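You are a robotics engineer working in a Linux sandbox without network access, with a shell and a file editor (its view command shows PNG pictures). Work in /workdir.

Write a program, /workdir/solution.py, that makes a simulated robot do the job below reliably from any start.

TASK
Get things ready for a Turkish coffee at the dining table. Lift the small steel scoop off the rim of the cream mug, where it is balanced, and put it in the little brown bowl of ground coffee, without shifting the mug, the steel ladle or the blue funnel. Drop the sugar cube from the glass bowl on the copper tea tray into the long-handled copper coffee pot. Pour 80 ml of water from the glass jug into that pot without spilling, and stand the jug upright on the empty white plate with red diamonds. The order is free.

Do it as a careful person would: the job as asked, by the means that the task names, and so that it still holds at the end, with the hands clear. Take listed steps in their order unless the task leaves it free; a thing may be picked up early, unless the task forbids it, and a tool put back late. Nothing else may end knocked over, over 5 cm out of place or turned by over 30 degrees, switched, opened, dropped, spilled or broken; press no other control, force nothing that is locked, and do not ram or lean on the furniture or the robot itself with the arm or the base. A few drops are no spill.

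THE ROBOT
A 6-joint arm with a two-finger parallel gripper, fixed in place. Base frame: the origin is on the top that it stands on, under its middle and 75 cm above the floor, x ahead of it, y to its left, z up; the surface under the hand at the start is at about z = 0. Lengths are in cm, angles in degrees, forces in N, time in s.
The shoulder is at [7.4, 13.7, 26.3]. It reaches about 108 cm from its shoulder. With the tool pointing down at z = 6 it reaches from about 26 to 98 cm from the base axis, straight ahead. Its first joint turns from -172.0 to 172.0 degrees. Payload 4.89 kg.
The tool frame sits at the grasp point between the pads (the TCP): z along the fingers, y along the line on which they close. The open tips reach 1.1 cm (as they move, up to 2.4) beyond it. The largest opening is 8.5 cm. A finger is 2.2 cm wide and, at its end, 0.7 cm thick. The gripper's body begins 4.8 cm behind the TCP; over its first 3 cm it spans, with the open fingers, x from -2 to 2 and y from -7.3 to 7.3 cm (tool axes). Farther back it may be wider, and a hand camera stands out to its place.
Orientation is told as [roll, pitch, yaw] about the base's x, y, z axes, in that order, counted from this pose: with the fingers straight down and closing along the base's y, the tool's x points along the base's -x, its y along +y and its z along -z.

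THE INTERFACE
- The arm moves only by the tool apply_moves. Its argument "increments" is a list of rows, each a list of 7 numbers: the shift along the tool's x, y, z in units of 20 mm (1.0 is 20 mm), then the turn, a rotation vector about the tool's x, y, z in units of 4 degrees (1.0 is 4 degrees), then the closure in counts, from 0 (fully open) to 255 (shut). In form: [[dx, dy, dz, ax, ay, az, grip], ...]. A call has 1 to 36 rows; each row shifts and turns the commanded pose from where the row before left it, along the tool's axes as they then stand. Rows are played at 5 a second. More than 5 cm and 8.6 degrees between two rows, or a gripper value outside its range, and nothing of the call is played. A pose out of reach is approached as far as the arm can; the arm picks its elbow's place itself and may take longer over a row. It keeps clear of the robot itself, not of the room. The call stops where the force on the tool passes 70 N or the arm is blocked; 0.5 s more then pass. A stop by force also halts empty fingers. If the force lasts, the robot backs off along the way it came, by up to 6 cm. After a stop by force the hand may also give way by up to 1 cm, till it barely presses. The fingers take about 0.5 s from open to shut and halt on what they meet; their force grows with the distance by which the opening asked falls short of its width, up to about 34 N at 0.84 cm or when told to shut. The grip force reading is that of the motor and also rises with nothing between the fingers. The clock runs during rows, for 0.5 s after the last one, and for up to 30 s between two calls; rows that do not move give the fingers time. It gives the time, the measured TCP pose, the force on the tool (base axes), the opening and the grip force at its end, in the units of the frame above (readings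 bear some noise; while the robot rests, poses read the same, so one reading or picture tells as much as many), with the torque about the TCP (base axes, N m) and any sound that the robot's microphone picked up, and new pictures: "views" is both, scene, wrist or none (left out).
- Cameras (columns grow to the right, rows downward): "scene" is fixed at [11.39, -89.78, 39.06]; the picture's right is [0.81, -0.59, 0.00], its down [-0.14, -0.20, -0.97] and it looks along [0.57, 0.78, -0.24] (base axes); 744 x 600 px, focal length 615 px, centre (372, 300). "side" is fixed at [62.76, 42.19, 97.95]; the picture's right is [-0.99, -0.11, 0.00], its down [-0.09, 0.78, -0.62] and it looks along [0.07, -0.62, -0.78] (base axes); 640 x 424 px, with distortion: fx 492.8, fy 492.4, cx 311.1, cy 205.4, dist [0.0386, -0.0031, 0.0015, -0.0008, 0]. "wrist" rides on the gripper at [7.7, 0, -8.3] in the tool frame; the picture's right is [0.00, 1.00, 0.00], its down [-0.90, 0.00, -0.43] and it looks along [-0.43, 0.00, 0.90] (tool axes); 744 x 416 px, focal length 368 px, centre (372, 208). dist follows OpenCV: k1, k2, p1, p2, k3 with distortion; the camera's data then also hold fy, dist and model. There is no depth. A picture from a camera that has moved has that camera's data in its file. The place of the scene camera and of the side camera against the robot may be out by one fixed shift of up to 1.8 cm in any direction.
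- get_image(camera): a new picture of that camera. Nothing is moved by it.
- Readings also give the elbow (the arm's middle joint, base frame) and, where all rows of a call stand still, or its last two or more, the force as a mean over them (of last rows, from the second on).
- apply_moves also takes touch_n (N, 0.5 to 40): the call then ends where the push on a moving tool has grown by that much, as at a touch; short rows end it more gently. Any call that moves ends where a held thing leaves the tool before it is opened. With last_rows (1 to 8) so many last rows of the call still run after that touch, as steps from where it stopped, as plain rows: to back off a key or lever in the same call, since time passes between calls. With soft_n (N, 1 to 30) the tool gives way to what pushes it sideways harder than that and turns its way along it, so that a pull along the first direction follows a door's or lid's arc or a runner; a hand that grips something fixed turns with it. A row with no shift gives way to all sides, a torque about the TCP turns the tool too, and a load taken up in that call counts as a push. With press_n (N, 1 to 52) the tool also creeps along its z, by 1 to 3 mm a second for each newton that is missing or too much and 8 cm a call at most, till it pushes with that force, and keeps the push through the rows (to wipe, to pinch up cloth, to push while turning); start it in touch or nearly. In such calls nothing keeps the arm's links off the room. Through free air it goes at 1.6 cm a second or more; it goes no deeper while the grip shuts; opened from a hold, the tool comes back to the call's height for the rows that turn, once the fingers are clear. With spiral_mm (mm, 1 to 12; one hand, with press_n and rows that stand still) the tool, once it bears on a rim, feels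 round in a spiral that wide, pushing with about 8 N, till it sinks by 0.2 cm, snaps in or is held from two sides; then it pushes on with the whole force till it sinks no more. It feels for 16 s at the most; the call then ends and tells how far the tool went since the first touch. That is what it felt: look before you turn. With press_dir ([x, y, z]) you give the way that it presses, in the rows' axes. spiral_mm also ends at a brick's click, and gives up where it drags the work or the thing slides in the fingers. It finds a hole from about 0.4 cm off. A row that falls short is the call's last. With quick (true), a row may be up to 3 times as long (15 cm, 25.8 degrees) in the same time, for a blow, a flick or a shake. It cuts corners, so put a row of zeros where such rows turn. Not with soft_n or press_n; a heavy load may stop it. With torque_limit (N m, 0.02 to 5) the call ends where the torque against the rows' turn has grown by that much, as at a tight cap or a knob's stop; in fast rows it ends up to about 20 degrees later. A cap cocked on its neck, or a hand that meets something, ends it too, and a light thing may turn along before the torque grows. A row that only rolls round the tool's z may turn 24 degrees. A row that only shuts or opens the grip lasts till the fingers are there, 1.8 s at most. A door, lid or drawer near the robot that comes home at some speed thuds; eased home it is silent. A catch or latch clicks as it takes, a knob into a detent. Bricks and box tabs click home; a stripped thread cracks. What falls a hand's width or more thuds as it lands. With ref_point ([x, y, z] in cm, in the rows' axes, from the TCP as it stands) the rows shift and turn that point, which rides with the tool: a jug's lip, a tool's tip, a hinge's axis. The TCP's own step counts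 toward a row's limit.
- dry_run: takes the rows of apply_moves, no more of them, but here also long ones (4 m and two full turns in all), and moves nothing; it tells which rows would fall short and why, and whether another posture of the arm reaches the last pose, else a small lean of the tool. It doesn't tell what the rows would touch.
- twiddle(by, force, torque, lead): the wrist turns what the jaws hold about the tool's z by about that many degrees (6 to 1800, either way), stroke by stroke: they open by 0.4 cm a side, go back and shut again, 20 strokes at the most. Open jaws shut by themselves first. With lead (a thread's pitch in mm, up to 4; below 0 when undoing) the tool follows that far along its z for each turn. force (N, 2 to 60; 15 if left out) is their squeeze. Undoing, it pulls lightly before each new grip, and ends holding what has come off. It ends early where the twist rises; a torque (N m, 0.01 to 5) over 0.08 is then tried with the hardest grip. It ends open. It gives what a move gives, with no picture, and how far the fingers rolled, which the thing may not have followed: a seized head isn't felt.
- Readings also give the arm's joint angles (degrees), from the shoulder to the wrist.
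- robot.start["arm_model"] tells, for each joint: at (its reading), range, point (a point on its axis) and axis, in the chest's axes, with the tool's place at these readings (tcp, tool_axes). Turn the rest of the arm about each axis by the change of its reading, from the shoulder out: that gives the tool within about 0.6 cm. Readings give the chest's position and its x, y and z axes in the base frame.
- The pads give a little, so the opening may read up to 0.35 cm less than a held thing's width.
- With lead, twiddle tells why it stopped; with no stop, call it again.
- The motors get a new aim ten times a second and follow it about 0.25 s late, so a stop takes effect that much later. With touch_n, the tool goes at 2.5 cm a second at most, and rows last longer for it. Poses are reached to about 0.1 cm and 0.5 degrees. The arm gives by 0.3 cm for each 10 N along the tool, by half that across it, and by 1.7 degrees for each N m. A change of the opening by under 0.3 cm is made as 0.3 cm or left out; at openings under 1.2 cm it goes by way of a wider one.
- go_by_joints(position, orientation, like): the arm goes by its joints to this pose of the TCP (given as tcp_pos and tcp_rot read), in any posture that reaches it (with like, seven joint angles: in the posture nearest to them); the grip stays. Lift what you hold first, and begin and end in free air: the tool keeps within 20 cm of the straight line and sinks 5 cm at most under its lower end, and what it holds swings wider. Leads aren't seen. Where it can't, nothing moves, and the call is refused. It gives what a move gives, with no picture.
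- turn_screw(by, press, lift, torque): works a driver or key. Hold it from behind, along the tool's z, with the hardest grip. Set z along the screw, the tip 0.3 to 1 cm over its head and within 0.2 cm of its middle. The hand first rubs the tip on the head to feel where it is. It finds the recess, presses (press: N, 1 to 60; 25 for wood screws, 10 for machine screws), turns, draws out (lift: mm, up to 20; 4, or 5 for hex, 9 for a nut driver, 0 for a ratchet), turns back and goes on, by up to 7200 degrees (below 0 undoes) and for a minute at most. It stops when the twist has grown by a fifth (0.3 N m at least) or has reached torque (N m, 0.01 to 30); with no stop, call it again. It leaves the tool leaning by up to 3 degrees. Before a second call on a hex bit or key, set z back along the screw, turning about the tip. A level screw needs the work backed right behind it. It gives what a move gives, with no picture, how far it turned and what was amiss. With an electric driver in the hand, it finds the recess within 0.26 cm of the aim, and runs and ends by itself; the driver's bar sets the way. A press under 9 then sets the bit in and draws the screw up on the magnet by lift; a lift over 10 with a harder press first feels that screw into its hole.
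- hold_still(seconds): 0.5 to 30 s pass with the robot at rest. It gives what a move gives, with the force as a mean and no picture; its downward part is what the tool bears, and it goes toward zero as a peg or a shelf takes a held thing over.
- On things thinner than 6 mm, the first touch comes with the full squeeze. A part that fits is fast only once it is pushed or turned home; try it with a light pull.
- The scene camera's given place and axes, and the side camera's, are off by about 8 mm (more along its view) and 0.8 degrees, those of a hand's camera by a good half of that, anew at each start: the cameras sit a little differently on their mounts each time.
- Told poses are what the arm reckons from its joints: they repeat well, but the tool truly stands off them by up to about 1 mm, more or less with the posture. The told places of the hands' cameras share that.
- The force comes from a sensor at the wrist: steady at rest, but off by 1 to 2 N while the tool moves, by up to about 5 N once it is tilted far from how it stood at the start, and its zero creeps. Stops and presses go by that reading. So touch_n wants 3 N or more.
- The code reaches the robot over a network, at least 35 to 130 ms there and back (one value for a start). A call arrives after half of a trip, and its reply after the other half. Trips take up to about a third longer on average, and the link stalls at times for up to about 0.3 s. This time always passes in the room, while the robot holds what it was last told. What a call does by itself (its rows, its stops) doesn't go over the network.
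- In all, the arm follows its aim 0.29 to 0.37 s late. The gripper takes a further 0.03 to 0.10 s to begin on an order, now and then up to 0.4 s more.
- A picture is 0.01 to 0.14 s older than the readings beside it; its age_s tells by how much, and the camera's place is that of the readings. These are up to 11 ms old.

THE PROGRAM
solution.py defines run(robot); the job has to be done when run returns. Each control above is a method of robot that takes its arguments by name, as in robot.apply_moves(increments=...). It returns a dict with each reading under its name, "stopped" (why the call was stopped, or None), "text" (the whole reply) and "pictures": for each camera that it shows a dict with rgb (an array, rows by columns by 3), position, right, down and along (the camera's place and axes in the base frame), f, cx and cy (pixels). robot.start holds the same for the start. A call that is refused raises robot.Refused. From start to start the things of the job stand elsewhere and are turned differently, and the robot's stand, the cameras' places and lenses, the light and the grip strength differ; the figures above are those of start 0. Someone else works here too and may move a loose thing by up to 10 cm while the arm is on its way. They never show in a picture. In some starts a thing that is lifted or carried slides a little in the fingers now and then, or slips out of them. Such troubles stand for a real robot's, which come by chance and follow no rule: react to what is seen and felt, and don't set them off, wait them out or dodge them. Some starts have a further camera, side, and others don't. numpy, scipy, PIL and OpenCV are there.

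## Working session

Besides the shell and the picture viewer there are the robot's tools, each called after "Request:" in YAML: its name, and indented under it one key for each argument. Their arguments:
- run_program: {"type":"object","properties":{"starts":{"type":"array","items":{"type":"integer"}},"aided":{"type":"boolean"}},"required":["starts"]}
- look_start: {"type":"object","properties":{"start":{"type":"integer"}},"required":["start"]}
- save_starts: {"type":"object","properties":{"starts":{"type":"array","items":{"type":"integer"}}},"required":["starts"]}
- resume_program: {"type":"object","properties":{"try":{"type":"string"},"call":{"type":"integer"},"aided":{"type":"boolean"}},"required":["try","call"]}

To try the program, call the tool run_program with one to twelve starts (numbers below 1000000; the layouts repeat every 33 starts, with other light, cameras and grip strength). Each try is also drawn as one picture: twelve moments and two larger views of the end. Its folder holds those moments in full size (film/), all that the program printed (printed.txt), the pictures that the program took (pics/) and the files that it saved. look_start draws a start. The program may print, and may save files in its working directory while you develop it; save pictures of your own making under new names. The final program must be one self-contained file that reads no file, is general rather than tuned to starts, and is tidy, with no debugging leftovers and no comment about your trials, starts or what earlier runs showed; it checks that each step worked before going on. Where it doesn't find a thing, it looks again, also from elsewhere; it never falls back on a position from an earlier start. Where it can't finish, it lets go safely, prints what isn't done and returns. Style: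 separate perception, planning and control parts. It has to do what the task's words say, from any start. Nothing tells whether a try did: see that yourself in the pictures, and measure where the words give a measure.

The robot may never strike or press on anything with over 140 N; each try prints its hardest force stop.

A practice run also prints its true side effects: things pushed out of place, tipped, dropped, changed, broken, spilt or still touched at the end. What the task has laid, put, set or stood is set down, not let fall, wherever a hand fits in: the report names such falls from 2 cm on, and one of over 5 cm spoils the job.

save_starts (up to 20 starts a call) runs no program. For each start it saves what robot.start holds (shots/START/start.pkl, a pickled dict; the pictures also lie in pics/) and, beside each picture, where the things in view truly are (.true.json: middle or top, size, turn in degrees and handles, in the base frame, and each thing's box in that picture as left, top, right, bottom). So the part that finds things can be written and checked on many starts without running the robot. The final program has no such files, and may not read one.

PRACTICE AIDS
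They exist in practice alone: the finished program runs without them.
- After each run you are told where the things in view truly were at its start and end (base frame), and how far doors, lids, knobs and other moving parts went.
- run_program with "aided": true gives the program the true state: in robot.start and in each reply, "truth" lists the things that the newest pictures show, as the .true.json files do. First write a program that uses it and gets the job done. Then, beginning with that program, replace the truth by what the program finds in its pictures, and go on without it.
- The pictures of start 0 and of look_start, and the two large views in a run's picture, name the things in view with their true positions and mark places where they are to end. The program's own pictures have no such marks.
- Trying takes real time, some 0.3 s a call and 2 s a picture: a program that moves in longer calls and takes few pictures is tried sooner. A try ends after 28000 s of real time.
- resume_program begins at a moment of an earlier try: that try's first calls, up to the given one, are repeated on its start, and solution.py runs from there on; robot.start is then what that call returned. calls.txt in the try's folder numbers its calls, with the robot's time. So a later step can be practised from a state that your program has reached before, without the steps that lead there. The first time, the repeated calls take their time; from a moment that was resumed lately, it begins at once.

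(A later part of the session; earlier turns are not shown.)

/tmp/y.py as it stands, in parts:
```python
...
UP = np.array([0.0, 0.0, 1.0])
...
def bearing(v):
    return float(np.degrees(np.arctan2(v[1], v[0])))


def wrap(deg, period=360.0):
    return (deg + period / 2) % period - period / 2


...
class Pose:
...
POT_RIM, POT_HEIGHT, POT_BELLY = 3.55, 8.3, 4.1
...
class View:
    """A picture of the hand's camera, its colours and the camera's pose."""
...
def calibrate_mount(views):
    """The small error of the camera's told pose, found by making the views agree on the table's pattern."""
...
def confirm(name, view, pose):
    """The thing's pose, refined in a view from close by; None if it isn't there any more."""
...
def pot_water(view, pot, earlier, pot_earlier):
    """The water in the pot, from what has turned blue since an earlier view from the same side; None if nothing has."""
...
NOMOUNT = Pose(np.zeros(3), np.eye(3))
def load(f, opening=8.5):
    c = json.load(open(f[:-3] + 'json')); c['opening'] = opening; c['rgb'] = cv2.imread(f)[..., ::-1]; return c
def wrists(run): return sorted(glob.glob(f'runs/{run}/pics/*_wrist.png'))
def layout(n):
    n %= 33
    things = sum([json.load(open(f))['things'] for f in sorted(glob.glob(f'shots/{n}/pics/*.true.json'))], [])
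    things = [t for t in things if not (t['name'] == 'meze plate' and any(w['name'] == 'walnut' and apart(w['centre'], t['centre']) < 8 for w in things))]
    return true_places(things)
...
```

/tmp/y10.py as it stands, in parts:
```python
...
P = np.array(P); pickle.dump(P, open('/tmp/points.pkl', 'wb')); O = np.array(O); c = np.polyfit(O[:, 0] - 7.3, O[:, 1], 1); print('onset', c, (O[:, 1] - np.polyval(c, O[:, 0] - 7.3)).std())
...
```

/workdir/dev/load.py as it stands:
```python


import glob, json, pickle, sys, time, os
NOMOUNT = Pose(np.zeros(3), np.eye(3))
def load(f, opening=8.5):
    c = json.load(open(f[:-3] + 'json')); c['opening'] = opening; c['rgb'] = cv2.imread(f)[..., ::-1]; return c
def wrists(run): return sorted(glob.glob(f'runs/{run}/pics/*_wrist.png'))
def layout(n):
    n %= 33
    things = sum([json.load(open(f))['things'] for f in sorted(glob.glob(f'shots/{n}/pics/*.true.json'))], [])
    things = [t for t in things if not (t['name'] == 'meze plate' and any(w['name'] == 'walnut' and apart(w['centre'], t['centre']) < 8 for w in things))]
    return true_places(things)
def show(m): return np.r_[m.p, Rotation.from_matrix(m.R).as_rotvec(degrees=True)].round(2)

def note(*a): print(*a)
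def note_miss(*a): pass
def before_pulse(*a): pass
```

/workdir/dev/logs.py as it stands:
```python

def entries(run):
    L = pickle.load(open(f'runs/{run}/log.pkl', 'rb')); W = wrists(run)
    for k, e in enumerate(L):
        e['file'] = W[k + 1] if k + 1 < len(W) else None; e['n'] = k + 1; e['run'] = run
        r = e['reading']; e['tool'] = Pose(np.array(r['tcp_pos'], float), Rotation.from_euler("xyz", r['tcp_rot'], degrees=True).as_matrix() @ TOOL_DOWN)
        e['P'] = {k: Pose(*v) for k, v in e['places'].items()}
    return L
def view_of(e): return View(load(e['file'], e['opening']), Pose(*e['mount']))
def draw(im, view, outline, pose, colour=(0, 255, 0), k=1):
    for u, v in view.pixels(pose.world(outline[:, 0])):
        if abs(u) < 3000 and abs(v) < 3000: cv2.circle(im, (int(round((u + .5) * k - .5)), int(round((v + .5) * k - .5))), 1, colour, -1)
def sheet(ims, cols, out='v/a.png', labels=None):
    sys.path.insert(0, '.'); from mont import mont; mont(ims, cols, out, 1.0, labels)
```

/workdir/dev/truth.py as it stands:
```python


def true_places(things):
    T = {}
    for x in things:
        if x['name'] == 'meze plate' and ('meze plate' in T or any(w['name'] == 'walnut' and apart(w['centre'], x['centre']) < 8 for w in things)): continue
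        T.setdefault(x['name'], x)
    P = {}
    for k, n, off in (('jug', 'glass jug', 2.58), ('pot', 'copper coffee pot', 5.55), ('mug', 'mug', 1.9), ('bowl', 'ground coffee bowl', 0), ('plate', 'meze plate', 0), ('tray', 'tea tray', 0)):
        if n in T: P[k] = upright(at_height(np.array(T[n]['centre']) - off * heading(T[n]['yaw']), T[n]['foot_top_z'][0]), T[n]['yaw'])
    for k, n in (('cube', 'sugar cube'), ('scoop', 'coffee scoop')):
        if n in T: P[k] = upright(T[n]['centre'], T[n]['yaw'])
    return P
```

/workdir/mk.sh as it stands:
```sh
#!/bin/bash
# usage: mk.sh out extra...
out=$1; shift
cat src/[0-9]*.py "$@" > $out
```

```bash
cd /workdir && cat dev/empty.py; echo ------; cat dev/vol.py | head -50; echo -----; cat dev/log.py; echo ----; cat dev/state.py | head -40; python3 - <<'E'
import cv2, numpy as np
d='runs/033_start507/pics/'
ims=[]
for n in ('057','066','075','084'):
    i=cv2.imread(d+n+'_wrist.png'); cv2.putText(i,n,(5,20),0,0.7,(0,255,255),2); ims.append(i)
cv2.imwrite('v/a.png',np.vstack([np.hstack(ims[:2]),np.hstack(ims[2:])]))
E
```

```text
def empty_pot(a, pl, pot, yaw):
    kin = a.kin; inward = unit(at_height(kin.base - pot, 0)); best = None
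    for da in (50, -50):
        for sg in (1, -1):
            d = heading(yaw + da); G = Pose(at_height(pot + 3.0 * d, 7.6), tool_axes(-UP, sg * d))
            for r in (60, 50, 70):
                for az in range(0, 360, 20):
                    H = Pose(np.array([r - 15, 40 if pot[1] < -30 else -60, 42.0]), turn(UP, az) @ G.R); ax = np.cross(turn(UP, az) @ d, UP)
                    c = pl.strain([Pose(H.p, turn(ax, t) @ H.R) for t in range(0, 131, 10)]) + pl.strain([G, G.shifted(10 * UP)], ['pot']) + abs(wrap(az)) / 50
                    if best is None or c < best[0]: best = c, G, H, ax
    c, G, H, ax = best
    a.grip(2.6); a.move(pl.route(a.posture, kin.joints(G.shifted(10 * UP)), 26), BRISK); a.straight(G, GENTLE); a.grip(SHUT); a.straight(G.shifted(12 * UP), GENTLE)
    a.move(pl.route(a.posture, kin.joints(H), 20), STEADY)
    a.move(lambda t: Pose(H.p, turn(ax, 130 * t) @ H.R), GENTLE); a.robot.hold_still(seconds=12); print('emptied', c, H.p, a.width)
def AFTER(job):
    if job.water > 20 and job.arm.robot.start.get('truth'):
        pot = job.places['pot']; empty_pot(job.arm, job.planner, pot.p, pot.yaw)
EVERY = 2
------
import numpy as np
prof=np.array([(4.5,0.6),(4.9,2.5),(5.05,5),(4.9,8),(4.5,11),(4.05,14.5),(4.55,17.1)])
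z=np.arange(0.6,17.1,0.02); r=np.interp(z,prof[:,1],prof[:,0])
def V(th,head=0):
    t=np.radians(th); x=((z-17.1)*np.cos(t)-head)/np.sin(t)+4.55   # water where x' > x
    c=np.clip(x/r,-1,1); return np.sum(r*r*(np.arccos(c)-c*np.sqrt(1-c*c)))*0.02
if __name__=='__main__':
    for th in range(52,88,3): print(th,round(V(th)),round(V(th-.5)-V(th+.5),1),round((V(th,.1)-V(th))*10))
-----


import pickle, sys, time, traceback
LOG = []; NOTES = open('notes.txt', 'w')
CLOCK = [0.0]; LAST = {}; JOB = []
def note(*a):
    print(f'{CLOCK[0]:.0f}', *a, file=NOTES, flush=True)
def callers(): return '/'.join(f.name for f in traceback.extract_stack() if f.name not in ('run', 'attempt', 'view', 'callers', 'picture', '<listcomp>', '<module>', '_picture'))[-70:]
def watch(things, t):
    for x in things or []:
        if 'centre' not in x or 'size' not in x or x['name'] in ('walnut', 'tea glass', 'tea saucer', 'tea spoon', 'meze plate'): continue
        key = x['name']; old = LAST.get(key); held = JOB[0].hold.name if JOB[0].hold else '-'
        if old and apart(old[0], x['centre']) > 0.8 and not (held in key and key != 'ground coffee bowl'): note('MOVED', key, old, '->', x['centre'], 'tcp', JOB[0].arm.reading['tcp_pos'])
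        LAST[key] = (x['centre'], t)
def _picture(self):
    r = self.robot.get_image(camera='wrist'); pic = dict(r['pictures']['wrist'], opening=self.width); CLOCK[0] = r.get('t', self.reading['t']); job = JOB[0]
    watch(r.get('truth'), CLOCK[0])
    LOG.append(dict(tag=callers(), opening=self.width, truth=r.get('truth'), reading={k: v for k, v in self.reading.items() if k not in ('pictures', 'truth', 'text')},
                    mount=(job.scout.mount.p, job.scout.mount.R), places={k: (v.p, v.R) for k, v in job.places.items()},
                    hold=job.hold and (job.hold.name, job.hold.pinch.p, job.hold.pinch.R, job.hold.handle)))
    note('pic', len(LOG), LOG[-1]['tag'].split('Job')[-1][-50:], self.width)
    if job.hold and r.get('truth'):
        t = [x for x in r['truth'] if x['name'] in ('glass jug', 'coffee scoop', 'sugar cube') and job.hold.name in x['name']]
        if t: note('   true in tool', self.pose.local(t[0]['centre']).round(2), 'tilt', t[0]['tilt'], 'F', self.reading['contact_force'])
    pickle.dump(LOG, open('log.pkl', 'wb'))
    return pic
Arm.picture = _picture
def spy(name, text):
    f = globals()[name]
    def g(*a, **k):
        r = f(*a, **k); t = text(r, *a)
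        if t: note(t)
        return r
    globals()[name] = g
FIT = [0]
spy('fit_outline', lambda r, *a: FIT.__setitem__(0, round(r[0], 2)))
spy('confirm', lambda r, name, v, p: f'confirm {name} {FIT[0]} {r and p.local(r.p).round(2)}')
spy('jug_slide', lambda r, *a: f'slide {r and np.round(r, 2)}')
spy('water_line', lambda r, *a: f'line {np.round(r, 3)}')
spy('cube_in_pot', lambda r, *a: f'cube in pot {r}')
spy('scoop_in_bowl', lambda r, *a: f'scoop in bowl {r} {FIT[0]}')
_find = Scout.find
def find(self, name):
    p = _find(self, name); T = true_places(LOG[-1]['truth'] or [])
    note('found', name, p.p.round(2), round(p.yaw), *(['err', (p.p - T[name].p).round(2), round(wrap(p.yaw - T[name].yaw, 90))] if name in T else []))
    return p
Scout.find = find
_spout = Spout.__init__
def spout(self, level): _spout(self, level); note('level', round(level, 3), 'onset', round(self.onset, 2))
Spout.__init__ = spout
_let_go = Job.let_go
def let_go(self):
    note('TROUBLE', repr(sys.exc_info()[1]), self.arm.reading['tcp_pos'], self.arm.width, self.arm.reading['contact_force'])
    if not isinstance(sys.exc_info()[1], Trouble): note(traceback.format_exc())
    self.arm.robot.get_image(camera='scene'); self.arm.picture(); _let_go(self)
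Job.let_go = let_go
_play = Arm.play
def play(arm, poses, **k):
    try: return _play(arm, poses, **k)
    finally:
        if arm.reading['t'] > 900: raise Late
        if JOB[0].hold and abs(arm.width - LAST.get('w', 0)) > 0.03: note('width', arm.width, arm.reading['tcp_pos'], arm.reading['t'])
        LAST['w'] = arm.width
        CLOCK[0] = arm.reading['t']; d = np.linalg.norm(arm.pose.p - poses[-1].p); a = np.linalg.norm(turn_between(arm.pose.R, poses[-1].R))
        if arm.reading['stopped'] and 'changed by as much' not in str(arm.reading['stopped']) or (not arm.reading['stopped'] and (d > 0.5 or a > 2)): note('miss', round(d, 2), round(a, 1), arm.reading['stopped'], arm.reading['tcp_pos'], callers()[-40:])
        if 'heard' in arm.reading['text'] or 'sound' in arm.reading['text']: note('SOUND', [l for l in arm.reading['text'].splitlines() if 'heard' in l or 'sound' in l])
Arm.play = play
_learn = Spout.learn
def learn(self, tilts, poured):
    o = self.onset; _learn(self, tilts, poured); note('POURED', round(poured, 1), 'total gauge', round(JOB[0].water + poured, 1), 'expected', round(self.outflow(tilts, o), 1), 'onset', round(o, 2), '-> was', round(self.onset - poured / self.ML_PER_DEGREE, 2), 'tilts', tilts.round(2).tolist())
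Spout.learn = learn
def run(robot):
    JOB.append(Job(robot)); watch(robot.start.get('truth'), 0); t0 = time.process_time()
    try: JOB[0].run(); note('cpu', round(time.process_time() - t0)); AFTER(JOB[0])
    except Late: print('dev: too late')
class Late(BaseException): pass
def AFTER(job): pass
----

STATES = {(48.4, -8.3, 28.6): ('019_start10', [[-0.1817809755789359, -0.06542155859151481, 0.002820688985203228], [[0.9999611626350375, -0.005229337483015632, 0.007094170217342068], [0.0052695728893749775, 0.9999700702076159, -0.005664829259492086], [-0.00706433458631878, 0.005701992499500603, 0.9999587903800776]]], {'mill': ([25.740000000000002, -25.98, 0.0], [[1.0, 0.0, 0.0], [0.0, 1.0, 0.0], [0.0, 0.0, 1.0]]), 'bowl': ([75.99000000000001, -18.98, 0.0], [[1.0, 0.0, 0.0], [0.0, 1.0, 0.0], [0.0, 0.0, 1.0]]), 'tray': ([46.74, -31.98, 0.0], [[1.0, 0.0, 0.0], [0.0, 1.0, 0.0], [0.0, 0.0, 1.0]]), 'scoop': ([100.98785710340398, -24.103763165812143, 10.794384249711676], [[-0.0017705822648283885, -0.9999984325136229, -2.9564657174297553e-06], [0.9887661275648196, -0.001751136389626423, 0.14946062525566967], [-0.14946039615535037, 0.00026170907920914944, 0.9887676782184193]]), 'mug': ([100.98781598098311, -25.67154402424074, 0.14698723549952497], [[-0.0017515709407592648, -0.9999984325136229, 0.0002587847304267927], [0.9999970723226432, -0.001751136389626423, 0.001669990265586605], [-0.001669534480541077, 0.00026170907920914944, 0.9999985720804685]]), 'pot': ([77.09513020691908, -42.864338503058114, 0.0], [[-0.9998476951563913, -0.01745240643728344, 0.0], [0.01745240643728344, -0.9998476951563913, 0.0], [0.0, 0.0, 1.0]]), 'plate': ([49.49049388987308, -4.049428157857462, 0.0], [[1.0, 0.0, 0.0], [0.0, 1.0, 0.0], [0.0, 0.0, 1.0]]), 'jug': ([49.49049388987308, -4.049428157857462, 1.0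], [[0.1736481776669304, 0.984807753012208, 0.0], [-0.984807753012208, 0.1736481776669304, 0.0], [0.0, 0.0, 1.0]])}), (36.2, -8.4, 28.6): ('019_start19', [[0.02793318375777594, -0.7596879604297682, -0.2059468905230708], [[0.9999214722733034, 0.010324433862892706, -0.007103193098901337], [-0.01028405778097213, 0.9999308862072962, 0.005697452434991495], [0.00716152514113801, -0.005623955378745308, 0.9999585409823504]]], {'mill': ([25.75, -26.24, 0.0], [[1.0, 0.0, 0.0], [0.0, 1.0, 0.0], [0.0, 0.0, 1.0]]), 'bowl': ([77.0, -21.99, 0.0], [[1.0, 0.0, 0.0], [0.0, 1.0, 0.0], [0.0, 0.0, 1.0]]), 'tray': ([46.75, -32.24, 0.0], [[1.0, 0.0, 0.0], [0.0, 1.0, 0.0], [0.0, 0.0, 1.0]]), 'scoop': ([100.86361010322561, -24.48232917396047, 10.702455318154902], [[0.002535462349703627, -0.9999967856922299, 5.990143460407281e-06], [0.9886607196580113, 0.002507619485109949, 0.15014557352723182], [-0.15014510593414862, -0.0003747662291085329, 0.9886638997729699]]), 'mug': ([100.86365008655672, -26.0574858726469, 0.05614697333487051], [[0.002508497884391232, -0.9999967856922299, -0.0003688408499448356], [0.9999940640313598, 0.002507619485109949, 0.0023629952523776254], [-0.0023620627444814, -0.0003747662291085329, 0.999997140100843]]), 'pot': ([76.89202571131214, -43.08401241692573, 0.0], [[-0.9998476951563913, -0.01745240643728344, 0.0], [0.01745240643728344, -0.9998476951563913, 0.0], [0.0, 0.0, 1.0]]), 'plate': ([38.30610912475616, -4.583762395070504, 0.0], [[1.0, 0.0, 0.0], [0.0, 1.0, 0.0], [0.0, 0.0, 1.0]]), 'jug': ([38.30610912475616, -4.583762395070504, 1.0], [[0.5877852522924731, 0.8090169943749473, 0.0], [-0.8090169943749473, 0.5877852522924731, 0.0], [0.0, 0.0, 0.9999999999999999]])}), (45.6, 3.5, 28.5): ('019_start20', [[-0.015476278523687683, -0.2342541436596107, -0.8557730728914912], [[0.9999993760719887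, 0.00038408363082165003, -0.0010489687306198209], [-0.00038211684410726135, 0.9999981700622468, 0.00187452897427451], [0.0010496867869668584, -0.0018741269760824634, 0.9999976929002021]]], {'mill': ([25.490000000000002, -25.99, 0.0], [[1.0, 0.0, 0.0], [0.0, 1.0, 0.0], [0.0, 0.0, 1.0]]), 'bowl': ([82.99000000000001, -26.74, 0.0], [[1.0, 0.0, 0.0], [0.0, 1.0, 0.0], [0.0, 0.0, 1.0]]), 'tray': ([46.99, -31.74, 0.0], [[1.0, 0.0, 0.0], [0.0, 1.0, 0.0], [0.0, 0.0, 1.0]]), 'scoop': ([100.93385946314936, -24.192174685548647, 10.755122135239635], [[0.005798287578960389, -0.9999831897856659, -2.6900058592904313e-06], [0.9890677051813626, 0.005734599015659892, 0.14735056478141742], [-0.1473480723607363, -0.0008570415474470637, 0.9890843295954905]]), 'mug': ([100.9341272774943, -25.73723438881021, 0.1044042983221285], [[0.005734200787744191, -0.9999831897856659, -0.0008597019310736456], [0.999983450573292, 0.005734599015659892, -0.0004614690260129258], [0.0004663913144673733, -0.0008570415474470637, 0.9999995239793504]]), 'pot': ([76.99371497714078, -42.90726667195714, 0.0], [[-0.9998476951563913, -0.01745240643728344, 0.0], [0.01745240643728344, -0.9998476951563913, 0.0], [0.0, 0.0, 1.0]]), 'plate': ([47.80915779766909, -0.3113125961488, 0.0], [[1.0, 0.0, 0.0], [0.0, 1.0, 0.0], [0.0, 0.0, 1.0]]), 'jug': ([47.80915779766909, -0.3113125961488, 1.0], [[0.5877852522924731, -0.8090169943749473, 0.0], [0.8090169943749473, 0.5877852522924731, 0.0], [0.0, 0.0, 0.9999999999999999]])}), (52.3, -0.5, 28.6): ('019_start21', [[-0.0023770114870757864, -0.07045219767607419, -0.2681218149931933], [[0.9999958001799529, 0.0006594899562230537, -0.002822179202904961], [-0.0006490881302502983, 0.9999929994377976, 0.003685072590334388], [0.0028245897144251833, -0.0036832252706706036, 0.9999892277142542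]]], {'mill': ([25.740000000000002, -26.25, 0.0], [[1.0, 0.0, 0.0], [0.0, 1.0, 0.0], [0.0, 0.0, 1.0]]), 'bowl': ([67.74000000000001, -24.5, 0.0], [[1.0, 0.0, 0.0], [0.0, 1.0, 0.0], [0.0, 0.0, 1.0]]), 'tray': ([46.74, -32.25, 0.0], [[1.0, 0.0, 0.0], [0.0, 1.0, 0.0], [0.0, 0.0, 1.0]]), 'scoop': ([100.97638556613835, -24.397547106368652, 10.606775937093904], [[-0.005032770096950818, -0.999987329572431, -0.0001091776079024749], [0.9855649782025373, -0.004978660544340004, 0.16922436786650188], [-0.16922276727965468, 0.0007440657115213275, 0.9855775471267765]]), 'mug': ([100.97735322085481, -26.178159677628503, -0.007102615759233544], [[-0.004993626940470455, -0.999987329572431, 0.0006359123982415587], [0.9997523519793794, -0.004978660544340004, 0.021689805229278405], [-0.02168636441820551, 0.0007440657115213275, 0.999764546263038]]), 'pot': ([77.04446408718763, -43.10986478812101, 0.0], [[-0.9998476951563913, -0.01745240643728344, 0.0], [0.01745240643728344, -0.9998476951563913, 0.0], [0.0, 0.0, 1.0]]), 'plate': ([53.4677473672731, 3.7222590047320376, 0.0], [[1.0, 0.0, 0.0], [0.0, 1.0, 0.0], [0.0, 0.0, 1.0]]), 'jug': ([53.4677473672731, 3.7222590047320376, 1.0], [[0.5877852522924731, 0.8090169943749473, 0.0], [-0.8090169943749473, 0.5877852522924731, 0.0], [0.0, 0.0, 0.9999999999999999]])}), (58.5, -1.7, 28.6): ('019_start38', [[0.5811029000619773, 0.33471056571039404, 0.20061746544296458], [[0.9999603949339186, 0.007621415817648632, -0.0045959313023524765], [-0.007631243447734819, 0.9999686246053292, -0.0021246007548868565], [0.004579594637394502, 0.0021595892805708794, 0.9999871816613933]]], {'mill': ([25.240000000000002, -26.24, 0.0], [[1.0, 0.0, 0.0], [0.0, 1.0, 0.0], [0.0, 0.0, 1.0]]), 'bowl': ([80.49000000000001, -16.49, 0.0], [[1.0, 0.0, 0.0], [0.0, 1.0, 0.0], [0.0, 0.0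, 1.0]]), 'tray': ([46.49, -32.24, 0.0], [[1.0, 0.0, 0.0], [0.0, 1.0, 0.0], [0.0, 0.0, 1.0]]), 'scoop': ([99.56683740014931, -28.73278662992706, 10.662640096401827], [[-0.06287386055266876, 0.997992384691282, -0.007620876420178702], [-0.987285648131761, -0.06331271528297046, -0.14580311751312508], [-0.1459928993213444, -0.001643222962836419, 0.9892842731824063]]), 'mug': ([99.64626408466098, -27.204307332344953, 0.009826269123591302], [[-0.0633096827333526, 0.997992384691282, 0.0017561806314577112], [-0.9979922406123397, -0.06331271528297046, 0.0017285141189691449], [0.0018362324918674868, -0.001643222962836419, 0.9999969640296564]]), 'pot': ([76.76666305341574, -43.093753082697056, 0.0], [[-0.9998476951563913, -0.01745240643728344, 0.0], [0.01745240643728344, -0.9998476951563913, 0.0], [0.0, 0.0, 1.0]]), 'plate': ([58.48807019698624, 2.685618486798147, 0.0], [[1.0, 0.0, 0.0], [0.0, 1.0, 0.0], [0.0, 0.0, 1.0]]), 'jug': ([58.48807019698624, 2.685618486798147, 1.0], [[0.5877852522924731, 0.8090169943749473, 0.0], [-0.8090169943749473, 0.5877852522924731, 0.0], [0.0, 0.0, 0.9999999999999999]])}), (39.2, -8.2, 28.5): ('019_start40', [[0.31436861875519917, -0.037758225229588535, 0.1616101984618608], [[0.9999962306782787, -0.0004466313692701751, 0.0027090864982052677], [0.0004413441041043094, 0.9999979975275243, 0.0019519621725859716], [-0.0027099528808720266, -0.0019507591756590637, 0.9999944253314725]]], {'mill': ([25.75, -26.0, 0.0], [[1.0, 0.0, 0.0], [0.0, 1.0, 0.0], [0.0, 0.0, 1.0]]), 'bowl': ([63.75, -10.75, 0.0], [[1.0, 0.0, 0.0], [0.0, 1.0, 0.0], [0.0, 0.0, 1.0]]), 'tray': ([46.75, -32.25, 0.0], [[1.0, 0.0, 0.0], [0.0, 1.0, 0.0], [0.0, 0.0, 1.0]]), 'scoop': ([100.91180819789214, -24.287385179693402, 10.758098994215313], [[0.0016749653299964337, -0.999998597100626, 1.6968300299688576e-05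], [0.9874664229020886, 0.0016566522931302388, 0.15782052827225376], [-0.15782033497650705, -0.00024758828641808513, 0.9874678124212168]]), 'mug': ([100.91169458421747, -25.945189889268285, 0.12434690325497932], [[0.001659075356422868, -0.999998597100626, -0.00023079372091860603], [0.9999473161354988, 0.0016566522931302388, 0.010130175545996068], [-0.010129778989432155, -0.00024758828641808513, 0.9999486618210285]]), 'pot': ([76.8623327537964, -43.00308695045999, 0.0], [[-0.9998476951563913, -0.01745240643728344, 0.0], [0.01745240643728344, -0.9998476951563913, 0.0], [0.0, 0.0, 1.0]]), 'plate': ([40.39666261019128, -3.9354625851086036, 0.0], [[1.0, 0.0, 0.0], [0.0, 1.0, 0.0], [0.0, 0.0, 1.0]]), 'jug': ([40.39666261019128, -3.9354625851086036, 1.0], [[0.5877852522924731, 0.8090169943749473, 0.0], [-0.8090169943749473, 0.5877852522924731, 0.0], [0.0, 0.0, 0.9999999999999999]])}), (42.8, -4.8, 28.5): ('022_start22', [[0.2813008756877018, -0.3011981538508849, -0.05322540209594139], [[0.9999800167590512, -0.005124856402556199, 0.0037016117328685597], [0.005110012558157816, 0.9999789096668812, 0.0040084901261021625], [-0.0037220766009313745, -0.003989494741037749, 0.9999851149279614]]], {'mill': ([25.730000000000004, -26.25, 0.0], [[1.0, 0.0, 0.0], [0.0, 1.0, 0.0], [0.0, 0.0, 1.0]]), 'bowl': ([74.23, -31.5, 0.0], [[1.0, 0.0, 0.0], [0.0, 1.0, 0.0], [0.0, 0.0, 1.0]]), 'tray': ([46.730000000000004, -32.25, 0.0], [[1.0, 0.0, 0.0], [0.0, 1.0, 0.0], [0.0, 0.0, 1.0]]), 'scoop': ([100.8123199414093, -24.46653425842478, 10.59191188739284], [[-0.004363615878986632, -0.9999904792687538, -1.5109881927940752e-05], [0.9884887011329504, -0.004315711196064807, 0.15123313912421688], [-0.15123176448403036, 0.000644987379750205, 0.9884981221035913]]), 'mug': ([100.81230279387492, -26.053402558828463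, -0.05265710326525408], [[-0.004317918708685741, -0.9999904792687538, 0.0006300395805485734], [0.9999846874117377, -0.004315711196064807, 0.0034640408371351644], [-0.0034612887880615846, 0.000644987379750205, 0.9999938017163934]]), 'pot': ([76.92904357504717, -43.19576420978641, 0.0], [[-1.0, -1.2246467991473532e-16, 0.0], [1.2246467991473532e-16, -1.0, 0.0], [0.0, 0.0, 1.0]]), 'plate': ([42.89930520065955, -0.38634120074194167, 0.0], [[1.0, 0.0, 0.0], [0.0, 1.0, 0.0], [0.0, 0.0, 1.0]]), 'jug': ([42.89930520065955, -0.38634120074194167, 1.0], [[0.5877852522924731, 0.8090169943749473, 0.0], [-0.8090169943749473, 0.5877852522924731, 0.0], [0.0, 0.0, 0.9999999999999999]])}), (41.5, -2.1, 28.6): ('022_start24', [[-0.0802620081184895, -0.30179201403539724, -0.4533086440309169], [[0.9999850596113137, -0.005316120195337006, 0.0012725644290619961], [0.005312065994594151, 0.9999808717049623, 0.0031683085476151202], [-0.001289383196129178, -0.0031615012656243907, 0.999994171183373]]], {'mill': ([25.759999999999998, -26.0, 0.0], [[1.0, 0.0, 0.0], [0.0, 1.0, 0.0], [0.0, 0.0, 1.0]]), 'bowl': ([85.75999999999999, -19.5, 0.0], [[1.0, 0.0, 0.0], [0.0, 1.0, 0.0], [0.0, 0.0, 1.0]]), 'tray': ([47.26, -32.0, 0.0], [[1.0, 0.0, 0.0], [0.0, 1.0, 0.0], [0.0, 0.0, 1.0]]), 'scoop': ([100.98705680566587, -24.375551963199165, 10.683045330865614], [[-0.002670008504963236, -0.999996435477985, -9.268637670684044e-06], [0.9884932786782351, -0.002640696678904916, 0.15124174268039597], [-0.1512412280515353, 0.00039465475322214333, 0.9884968058547733]]), 'mug': ([100.98704656317943, -25.962512667562354, 0.03849011598217622], [[-0.002642050758595953, -0.999996435477985, 0.0003854855551416076], [0.999990486363212, -0.002640696678904916, 0.0034718732864046763], [-0.003470842960410665, 0.00039465475322214333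, 0.9999938987297723]]), 'pot': ([77.0077895177744, -43.031679838165914, 0.0], [[-0.9998476951563913, 0.017452406437283637, 0.0], [-0.017452406437283637, -0.9998476951563913, 0.0], [0.0, 0.0, 1.0]]), 'plate': ([43.570818755504426, 1.6988121682604147, 0.0], [[1.0, 0.0, 0.0], [0.0, 1.0, 0.0], [0.0, 0.0, 1.0]]), 'jug': ([43.570818755504426, 1.6988121682604147, 1.0], [[0.5877852522924731, 0.8090169943749473, 0.0], [-0.8090169943749473, 0.5877852522924731, 0.0], [0.0, 0.0, 0.9999999999999999]])}), (58.3, -2.0, 28.6): ('022_start25', [[-0.4577558566492549, 0.12706485832373238, 0.31996253391263707], [[0.9998572049316623, 0.016451758531523534, 0.0038612675981447406], [-0.016431768713816925, 0.9998517114904395, -0.0051528639196820655], [-0.003945468689480007, 0.0050886806600116494, 0.9999792690880951]]], {'mill': ([25.990000000000002, -26.01, 0.0], [[1.0, 0.0, 0.0], [0.0, 1.0, 0.0], [0.0, 0.0, 1.0]]), 'bowl': ([72.99000000000001, -25.51, 0.0], [[1.0, 0.0, 0.0], [0.0, 1.0, 0.0], [0.0, 0.0, 1.0]]), 'tray': ([46.99, -32.01, 0.0], [[1.0, 0.0, 0.0], [0.0, 1.0, 0.0], [0.0, 0.0, 1.0]]), 'scoop': ([101.08740937405278, -24.16647194242459, 10.824076779800262], [[0.003689412059270397, -0.9999931940804999, -5.59789008898022e-06], [0.9892322621416768, 0.0036488912517584557, 0.14630863655537749], [-0.14630762036448278, -0.0005453304615587618, 0.989238991769921]]), 'mug': ([101.08762160692962, -25.70031150637663, 0.1717373115420049], [[0.003648059632259559, -0.9999931940804999, -0.0005508662259945995], [0.999992193219939, 0.0036488912517584557, -0.0015162756374522892], [0.0015182753687552652, -0.0005453304615587618, 0.9999986987264494]]), 'pot': ([77.0334472661902, -42.97312415780457, 0.0], [[-0.9998476951563913, 0.017452406437283637, 0.0], [-0.017452406437283637, -0.9998476951563913, 0.0], [0.0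, 0.0, 1.0]]), 'plate': ([58.336140276181176, 2.4097841145635632, 0.0], [[1.0, 0.0, 0.0], [0.0, 1.0, 0.0], [0.0, 0.0, 1.0]]), 'jug': ([58.336140276181176, 2.4097841145635632, 1.0], [[0.5877852522924731, 0.8090169943749473, 0.0], [-0.8090169943749473, 0.5877852522924731, 0.0], [0.0, 0.0, 0.9999999999999999]])}), (38.8, -8.2, 28.6): ('022_start26', [[0.10884775066043853, 0.2087234984019069, -0.8108542396295202], [[0.9998986305055761, -0.012877947784846746, 0.006073481203061876], [0.012872193273724726, 0.9999166641212183, 0.0009856231625002374], [-0.006085667867790768, -0.0009073442264884156, 0.9999810705073658]]], {'mill': ([24.759999999999998, -26.26, 0.0], [[1.0, 0.0, 0.0], [0.0, 1.0, 0.0], [0.0, 0.0, 1.0]]), 'bowl': ([85.50999999999999, -24.26, 0.0], [[1.0, 0.0, 0.0], [0.0, 1.0, 0.0], [0.0, 0.0, 1.0]]), 'tray': ([47.01, -31.76, 0.0], [[1.0, 0.0, 0.0], [0.0, 1.0, 0.0], [0.0, 0.0, 1.0]]), 'scoop': ([100.85686067099485, -24.28043326084225, 10.71135815526732], [[0.00969398059654255, -0.9999530084423337, 8.744895512419281e-05], [0.9875958229006029, 0.00958789068644793, 0.15672448098961866], [-0.15671795471315492, -0.0014329198549188902, 0.9876423590608164]]), 'mug': ([100.85631888427497, -25.926436843448645, 0.07577298507033348], [[0.009600426367664006, -0.9999530084423337, -0.0013463731596245747], [0.9999132886833318, 0.00958789068644793, 0.00902704085889469], [-0.009013707785505955, -0.0014329198549188902, 0.999958349038922]]), 'pot': ([76.96153509556314, -43.082819290050395, 0.0], [[-1.0, -1.2246467991473532e-16, 0.0], [1.2246467991473532e-16, -1.0, 0.0], [0.0, 0.0, 1.0]]), 'plate': ([40.88697676204573, -4.274642197625643, 0.0], [[1.0, 0.0, 0.0], [0.0, 1.0, 0.0], [0.0, 0.0, 1.0]]), 'jug': ([40.88697676204573, -4.274642197625643, 1.0], [[0.5877852522924731, 0.8090169943749473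, 0.0], [-0.8090169943749473, 0.5877852522924731, 0.0], [0.0, 0.0, 0.9999999999999999]])}), (47.8, -9.4, 28.6): ('022_start28', [[0.30840488180435216, 0.5017880259646988, 0.2772400894484186], [[0.9999924668892987, 0.0027865898549571653, -0.0027020513753911735], [-0.0028023777140292806, 0.9999789218254838, -0.005856840777331933], [0.0026856738079885185, 0.0058643688256585546, 0.9999791979508742]]], {'mill': ([25.730000000000004, -26.25, 0.0], [[1.0, 0.0, 0.0], [0.0, 1.0, 0.0], [0.0, 0.0, 1.0]]), 'bowl': ([73.23, -26.25, 0.0], [[1.0, 0.0, 0.0], [0.0, 1.0, 0.0], [0.0, 0.0, 1.0]]), 'tray': ([46.730000000000004, -32.25, 0.0], [[1.0, 0.0, 0.0], [0.0, 1.0, 0.0], [0.0, 0.0, 1.0]]), 'scoop': ([100.94929382534875, -24.364581770027634, 10.688851591631352], [[0.0007617115899684085, -0.9999997098861207, -4.8091366194879e-06], [0.9899290583893742, 0.0007533598630216748, 0.14156232480869937], [-0.1415622801164937, -0.00011259036759505423, 0.989929345040154]]), 'mug': ([100.94937696106781, -25.847312235672682, 0.029277943528139616], [[0.0007526340101336156, -0.9999997098861207, -0.00011734445396957812], [0.9999797862181288, 0.0007533598630216748, -0.0063134462904274255], [0.006313532861410788, -0.00011259036759505423, 0.9999800631143686]]), 'pot': ([76.91005577715079, -43.07332517961886, 0.0], [[-0.9998476951563913, 0.017452406437283637, 0.0], [-0.017452406437283637, -0.9998476951563913, 0.0], [0.0, 0.0, 1.0]]), 'plate': ([49.01399624157951, -5.199771156645632, 0.0], [[1.0, 0.0, 0.0], [0.0, 1.0, 0.0], [0.0, 0.0, 1.0]]), 'jug': ([49.01399624157951, -5.199771156645632, 1.0], [[0.5877852522924731, 0.8090169943749473, 0.0], [-0.8090169943749473, 0.5877852522924731, 0.0], [0.0, 0.0, 0.9999999999999999]])}), (47.8, -2.4, 28.5): ('022_start30', [[-0.20083062208315844, 0.1471365969160167, 0.2685547328648448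], [[0.999976400080505, 0.0006260094832332033, -0.006841592954904535], [-0.0006063795977520453, 0.9999956951210199, 0.002870895890072246], [0.006843360710727394, -0.0028666795347763833, 0.9999724749024984]]], {'mill': ([26.0, -25.74, 0.0], [[1.0, 0.0, 0.0], [0.0, 1.0, 0.0], [0.0, 0.0, 1.0]]), 'bowl': ([78.5, -24.49, 0.0], [[1.0, 0.0, 0.0], [0.0, 1.0, 0.0], [0.0, 0.0, 1.0]]), 'tray': ([46.75, -31.99, 0.0], [[1.0, 0.0, 0.0], [0.0, 1.0, 0.0], [0.0, 0.0, 1.0]]), 'scoop': ([100.926118055459, -24.128370043227743, 10.734822157216133], [[0.007493611992831312, -0.9999719211908011, 5.1081102653965915e-05], [0.987957577404981, 0.007411473306815466, 0.15454738856254754], [-0.1545434276421407, -0.0011076522019638796, 0.9879853754379252]]), 'mug': ([100.92587701846644, -25.75092858548485, 0.09563498343026744], [[0.007418851402492408, -0.9999719211908011, -0.0010571063550513934], [0.9999492748771843, 0.007411473306815466, 0.00682039119225063], [-0.006812364968254709, -0.0011076522019638796, 0.9999761821114236]]), 'pot': ([76.93265805407962, -42.89956256780683, 0.0], [[-0.9993908270190958, -0.034899496702501136, 0.0], [0.034899496702501136, -0.9993908270190958, 0.0], [0.0, 0.0, 0.9999999999999997]]), 'plate': ([50.09871686474182, 1.3627626356372455, 0.0], [[1.0, 0.0, 0.0], [0.0, 1.0, 0.0], [0.0, 0.0, 1.0]]), 'jug': ([50.09871686474182, 1.3627626356372455, 1.0], [[0.5877852522924731, 0.8090169943749473, 0.0], [-0.8090169943749473, 0.5877852522924731, 0.0], [0.0, 0.0, 0.9999999999999999]])})}
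MODEL = {'at': [-5.79, -5.69, 0.0, 106.64, 101.02, 90.06, -5.83], 'range': [[-170.0, 170.0], [-95.0, 112.0], [0.0, 0.0], [2.0, 164.0], [-66.0, 273.0], [-170.0, 170.0], [-175.0, 175.0]], 'point': [[6.0, 0.0, 0.0], [7.39, 13.73, 0.0], [7.39, 13.73, 0.0], [1.88, 1.12, 42.29], [40.17, -2.76, 34.85], [41.45, 9.87, 34.85], [51.41, 8.85, 24.87]], 'axis': [[0.0, 0.0, 1.0], [0.1009, 0.9949, 0.0], [0.0, 0.0, 0.0], [0.1009, 0.9949, 0.0], [-0.1009, -0.9949, 0.0], [-0.9949, 0.1009, -0.0014], [0.0013, -0.0012, -1.0]], 'slides': [False, False, False, False, False, False, False], 'tcp': [51.43, 8.84, 10.66], 'tool_axes': [[-1.0, -0.0007, -0.0013], [-0.0007, 1.0, -0.0012], [0.0013, -0.0012, -1.0]]}
```

View /workdir/v/a.png

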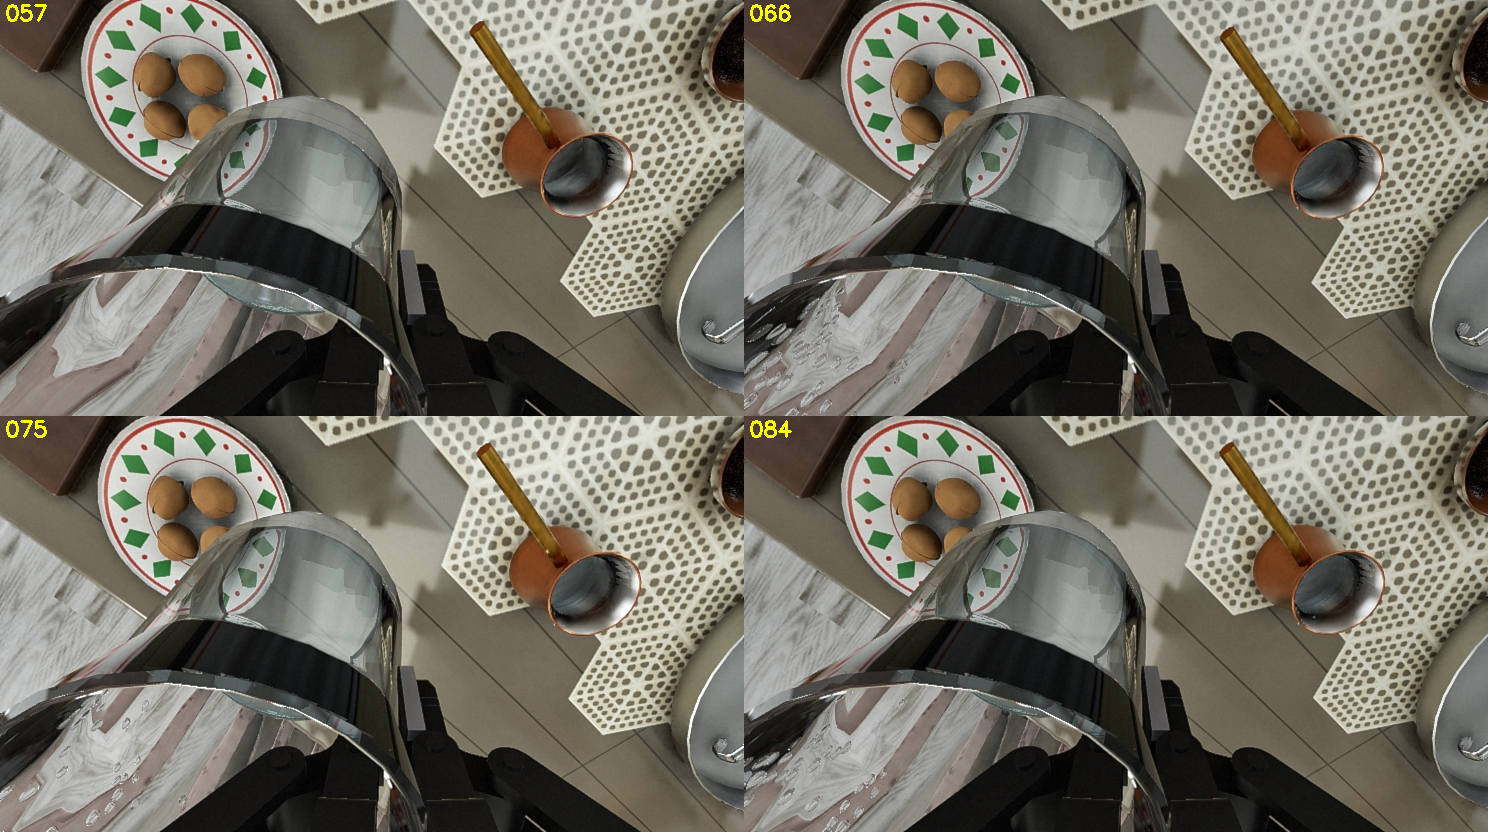

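```bash
cd /workdir && sed -n 1,60p src/20_view.py; grep -n "def past_jug" -A14 src/*.py; grep -n "POT_INSIDE\|POT_HEIGHT" src/1*.py; grep -n "def confirm" -A16 src/34_locate.py; cat runs/033_start507/pics/057_wrist.json; head -c 1500 dev/gset.py
```

```text
# ======================================================================================================================
# Perception
# ======================================================================================================================

def ramp(value, low, high):
    """0 at low, 1 at high, and flat beyond."""
    return np.clip((value - low) / (high - low), 0, 1)


def blurred(image, sigma):
    return cv2.GaussianBlur(image, (0, 0), sigma)


def grid(centre, reach, step):
    """A square of level points about a centre: rows along y, columns along x."""
    ticks = np.arange(-round(reach / step), round(reach / step) + 1) * step
    return np.stack(np.meshgrid(centre[0] + ticks, centre[1] + ticks), -1)


def lifted(points, z):
    return np.concatenate([points[..., :2], np.full(points.shape[:-1] + (1,), z)], -1)


class View:
    """A picture of the hand's camera, its colours and the camera's pose."""

    def __init__(self, picture, mount):
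        axes = np.column_stack([picture[key] for key in ("right", "down", "along")])
        self.told = Pose(np.array(picture["position"], float), Rotation.from_matrix(axes).as_matrix())
        self.pose = self.told.then(mount)
        self.focal, self.centre = picture["f"], np.array([picture["cx"], picture["cy"]]) - 0.5
        self.logs = np.log(blurred(np.asarray(picture["rgb"], np.float32), 0.6) + 8)
        rows, columns = np.indices(self.logs.shape[:2])
        down, aside = (rows - self.centre[1]) / self.focal, np.abs(columns - self.centre[0]) / self.focal
        under_tip, outward = down - 0.04 - 0.01 * picture["opening"], aside + 0.05 - 0.044 * picture["opening"]
        fingers = (under_tip > 0) & (outward > 0) & (outward < 0.27 + 0.8 * under_tip)
        self.clear = (~fingers).astype(np.float32)

        slope = (cv2.Sobel(self.logs, cv2.CV_32F, 1, 0) + 1j * cv2.Sobel(self.logs, cv2.CV_32F, 0, 1)) / 8
        edges = (slope ** 2).sum(2) / (cv2.dilate((np.abs(slope) ** 2).sum(2), np.ones((3, 3))) + 0.004)
        self.edges = np.dstack([edges.real, edges.imag])

        light = self.logs.mean(2)
        pale = np.ptp(self.logs, axis=2) < 0.35
        white = np.median(self.logs[pale & (light >= np.percentile(light[pale], 80))], axis=0)
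        red, green, blue = np.moveaxis(self.logs - white, 2, 0)
        self.light, self.warmth = (red + green + blue) / 3, red - blue
        self.redness, self.yellowness = red - green, green - blue

    def pixels(self, points):
        local = self.pose.local(points)
        return local[..., :2] / np.maximum(local[..., 2:], 1e-3) * self.focal + self.centre

    def hit(self, pixels, z):
        """Where the rays of these pixels meet the level z."""
        rays = lifted((pixels - self.centre) / self.focal, 1.0) @ self.pose.R.T
        return self.pose.p + rays * (z - self.pose.p[2]) / rays[..., 2:]

src/34_locate.py:151:def past_jug(view, jug):
src/34_locate.py-152-    """The view without the part that the jug in the hand covers."""
src/34_locate.py-153-    corners = view.pixels(jug.world(silhouette(view, jug)[:, 0])).astype(np.int32)
src/34_locate.py-154-    return view.through(cv2.erode(cv2.fillConvexPoly(view.clear.copy(), corners, 0), np.ones((15, 15))))
src/34_locate.py-155-
src/34_locate.py-156-
src/34_locate.py-157-def jug_slide(view, jug, least):
src/34_locate.py-158-    """How far the held jug has slid (no less than the least) and tipped from where it was gripped, or None.
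src/34_locate.py-159-
src/34_locate.py-160-    Its rim, next to the camera, tells the slide. The outline of its foot tells when it has tipped much.
src/34_locate.py-161-    """
src/34_locate.py-162-    view, pads, fits = view.through(np.ones_like(view.clear)), jug.world(JUG_PINCH), []
src/34_locate.py-163-    rim = np.vstack([circle(radius, JUG_HEIGHT, count=160) for radius in (4.87, 4.63)])
src/34_locate.py-164-    for low, high, leans in ((-0.6, 0.6, [0]), (0.6, 1.8, [1.5]), (1.8, 6.5, range(2, 17, 2))):
src/34_locate.py-165-        if high <= least:
src/15_things.py:13:POT_RIM, POT_HEIGHT, POT_BELLY = 3.55, 8.3, 4.1
src/15_things.py:14:POT_INSIDE = np.array([(3.85, 0.49), (3.85, 1.52), (3.28, 4.0)])      # radius, z
117:def confirm(name, view, pose):
118-    """The thing's pose, refined in a view from close by; None if it isn't there any more."""
119-    outline = in_sight(view, OUTLINES[name], pose)
120-    if len(outline) < 0.15 * len(OUTLINES[name]):
121-        return None
122-    turning = 1.5 if name in ("cube", "scoop") else 0
123-    score, found = fit_outline([view], outline, pose, [0.2, 0.2, 0, 0, 0, turning])
124-    if name == "scoop":     # the straight handle alone would still fit after a shift along it
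125-        cup_end = outline[np.argsort(outline[:, 0, 0])[:len(outline) // 3]]
126-        score = min(score, outline_scores([view], cup_end, found.p[None], found.R[None])[0])
127-    return found if score > {"jug": 0.24, "cube": 0.4}.get(name, 0.3) and apart(found.p, pose.p) < 0.8 else None
128-
129-
130-def scoop_in_bowl(view, bowl):
131-    """Whether a view from above shows the scoop in the bowl, its cup bright against the coffee."""
132-    guess = scoop_about([view], bowl.p, SCOOP_IN_BOWL)[1]
133-    score, found = fit_outline([view], OUTLINES["scoop"], guess, [0.5, 0.5, 0.2, 0, 3, 2])
{"position": [58.3, -47.85, 34.2], "right": [0.7062, 0.7079, 0.0136], "down": [0.6331, -0.6398, 0.4358], "along": [0.3172, -0.2991, -0.8999], "f": 368.2, "cx": 372.0, "cy": 208.0, "age_s": 0.105}
TRUE = {'019_start10': 75, '019_start19': 67, '019_start20': 75, '019_start21': 73, '019_start38': 78, '019_start40': 70, '022_start22': 83, '022_start24': 91, '022_start25': 90, '022_start26': 96, '022_start28': 85, '022_start30': 86}
def peeks(run):
    """The last peek of each gauging."""
    L = entries(run); return L, [e for k, e in enumerate(L) if 'peek' in e['tag'] and 'pour_water' in e['tag'] + 'pour_water' * ('gauge' in e['tag']) and 'peek' not in L[k + 1]['tag']]
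TRUE37 = {'024_start22': 75, '024_start28': 72, '024_start31': 71, '024_start32': 79, '024_start100': 65, '024_start102': 67, '024_start103': 79, '024_start104': 73, '024_start122': 81, '024_start128': 65}
```

```bash
cd /workdir && nproc && cat > /tmp/x.py <<'E'

from multiprocessing import Pool
def gauge_run(run):
    n = int(run.split('start')[1]); T = layout(n); W = wrists(run)
    cache = f'/tmp/mount_{run}.pkl'
    if os.path.exists(cache): mount = Pose(*pickle.load(open(cache, 'rb')))
    else:
        mount = calibrate_mount([View(load(f), NOMOUNT) for f in W[1:9]]); pickle.dump((mount.p, mount.R), open(cache, 'wb'))
    pot = T['pot']; out = []
    for k, f in enumerate(W):
        c = json.load(open(f[:-3] + 'json')); d = np.array(c['position']) - (pot.p + POT_HEIGHT * UP)
        slant = np.degrees(np.arctan2(np.hypot(*d[:2]), d[2]))
        if k > 16 and 35 < slant < 39 and np.linalg.norm(d) < 42: out.append((f, slant, np.linalg.norm(d), bearing(d)))
    if out: out = [o for o in out if abs(wrap(o[3] - out[0][3])) < 5]
    res = []; first = None
    for f, *_ in out:
        v = View(load(f, 0.5), mount); p = confirm('pot', v, pot) or pot
        if first is None: first = v, p; res.append((f, None)); continue
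        w = pot_water(v, p, *first); res.append((f, w))
    return run, mount.p, mount.R, res
if __name__ == '__main__':
    runs = [os.path.basename(d) for r in ('025', '029', '030', '033') for d in sorted(glob.glob(f'runs/{r}_start*'))]
    with Pool(os.cpu_count()) as P: R = P.map(gauge_run, runs)
    pickle.dump(R, open('dev/gauges.pkl', 'wb'))
    for run, _, _, res in R:
        print(run, [(f[-13:-10], w and round(w)) for f, w in res], open(f'runs/{run}/printed.txt').read().strip().splitlines()[-1][15:20])
E
./mk.sh /tmp/y.py dev/truth.py dev/load.py dev/logs.py /tmp/x.py && time OMP_NUM_THREADS=1 python3 /tmp/y.py
```

```text
2
025_start200 [('057', None), ('066', 45), ('075', 82)] 82 ml
025_start201 [('094', None), ('103', 47), ('112', 73), ('113', 73), ('161', 74), ('169', 85)] 85 ml
025_start202 [('078', None), ('087', 42), ('088', 42), ('126', 43), ('134', 82)] 82 ml
025_start203 [('056', None), ('066', 48), ('075', 81)] 81 ml
025_start204 [('052', None), ('061', 40), ('071', 74), ('080', 85)] 86 ml
025_start205 [('054', None), ('063', 44), ('073', 77)] 77 ml
025_start206 [('054', None), ('063', 46), ('073', 76)] 76 ml
025_start207 [('057', None), ('066', 50), ('075', 83)] 83 ml
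025_start208 [('054', None), ('063', 50), ('073', 85)] 85 ml
025_start221 [('052', None), ('061', 48), ('071', 79)] 79 ml
025_start225 [('052', None), ('061', 46), ('071', 78)] 78 ml
025_start227 [('056', None), ('058', None), ('096', None), ('105', 46), ('114', 74), ('122', 80)] 80 ml
029_start308 [('055', None), ('065', 45), ('106', 48), ('115', 79)] 79 ml
029_start309 [('076', None), ('085', 48), ('094', 85)] 85 ml
029_start310 [('054', None), ('063', 42), ('072', 82)] 81 ml
029_start311 [('053', None), ('062', 52), ('071', 82)] 81 ml
029_start312 [('053', None), ('062', 45), ('071', 80)] 80 ml
029_start313 [('091', None), ('100', 51), ('108', 81)] 82 ml
029_start314 [('055', None), ('065', 52), ('074', 80)] 80 ml
029_start315 [('056', None), ('065', 51), ('074', 76)] 76 ml
029_start316 [('055', None), ('065', 49), ('074', 82)] 82 ml
029_start317 [('056', None), ('065', 49), ('074', 78)] 77 ml
029_start318 [('053', None), ('062', 53), ('071', 81)] 81 ml
029_start319 [('055', None), ('065', 46), ('074', 80)] 80 ml
030_start429 [('055', None), ('064', 37), ('073', 85)] 85 ml
030_start430 [('054', None), ('063', 47), ('104', 49), ('113', 75), ('121', 87)] 87 ml
030_start452 [('053', None), ('062', 41), ('072', 76), ('081', 81)] 80 ml
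030_start453 [('057', None), ('067', 46), ('076', 82)] 82 ml
030_start454 [('053', None), ('062', 50), ('071', 84)] 84 ml
030_start455 [('057', None), ('058', None), ('100', None), ('109', 47), ('110', 46), ('153', 48), ('161', 80)] 81 ml
030_start456 [('053', None), ('062', 43), ('072', 83)] 83 ml
030_start457 [('054', None), ('063', 54), ('072', 87)] 87 ml
030_start458 [('056', None), ('066', 36), ('075', 71), ('084', 82)] 82 ml
030_start459 [('056', None), ('065', 45), ('074', 81)] 82 ml
030_start460 [('054', None), ('063', 49), ('072', 77)] 77 ml
030_start461 [('048', None), ('067', None), ('076', 52), ('085', 84)] 83 ml
033_start500 [('055', None), ('065', 41), ('104', 46), ('112', 76)] 76 ml
033_start501 [('054', None), ('063', 46), ('072', 77)] 77 ml
033_start502 [('115', None), ('123', 47), ('124', 46), ('156', 51), ('165', 80)] 79 ml
033_start503 [('053', None), ('062', 48), ('072', 80)] 80 ml
033_start504 [('056', None), ('065', 57), ('074', 73), ('151', 74), ('159', 78)] 78 ml
033_start505 [('056', None), ('065', 55), ('074', 86)] 85 ml
033_start506 [('055', None), ('064', 49), ('106', 52), ('114', 85)] 85 ml
033_start507 [('057', None), ('066', 52), ('075', 68), ('084', 93)] 93 ml
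033_start508 [('055', None), ('064', 54), ('073', 72), ('148', 73), ('149', 73), ('182', 72), ('190', 82)] 82 ml
033_start518 [('053', None), ('062', 51), ('072', 80)] 80 ml
033_start522 [('055', None), ('064', 38), ('073', 76)] 76 ml
033_start524 [('054', None), ('064', 49), ('107', 49), ('116', 76)] 76 ml
real	2m14.476s
user	3m56.287s
sys	0m15.531s
```

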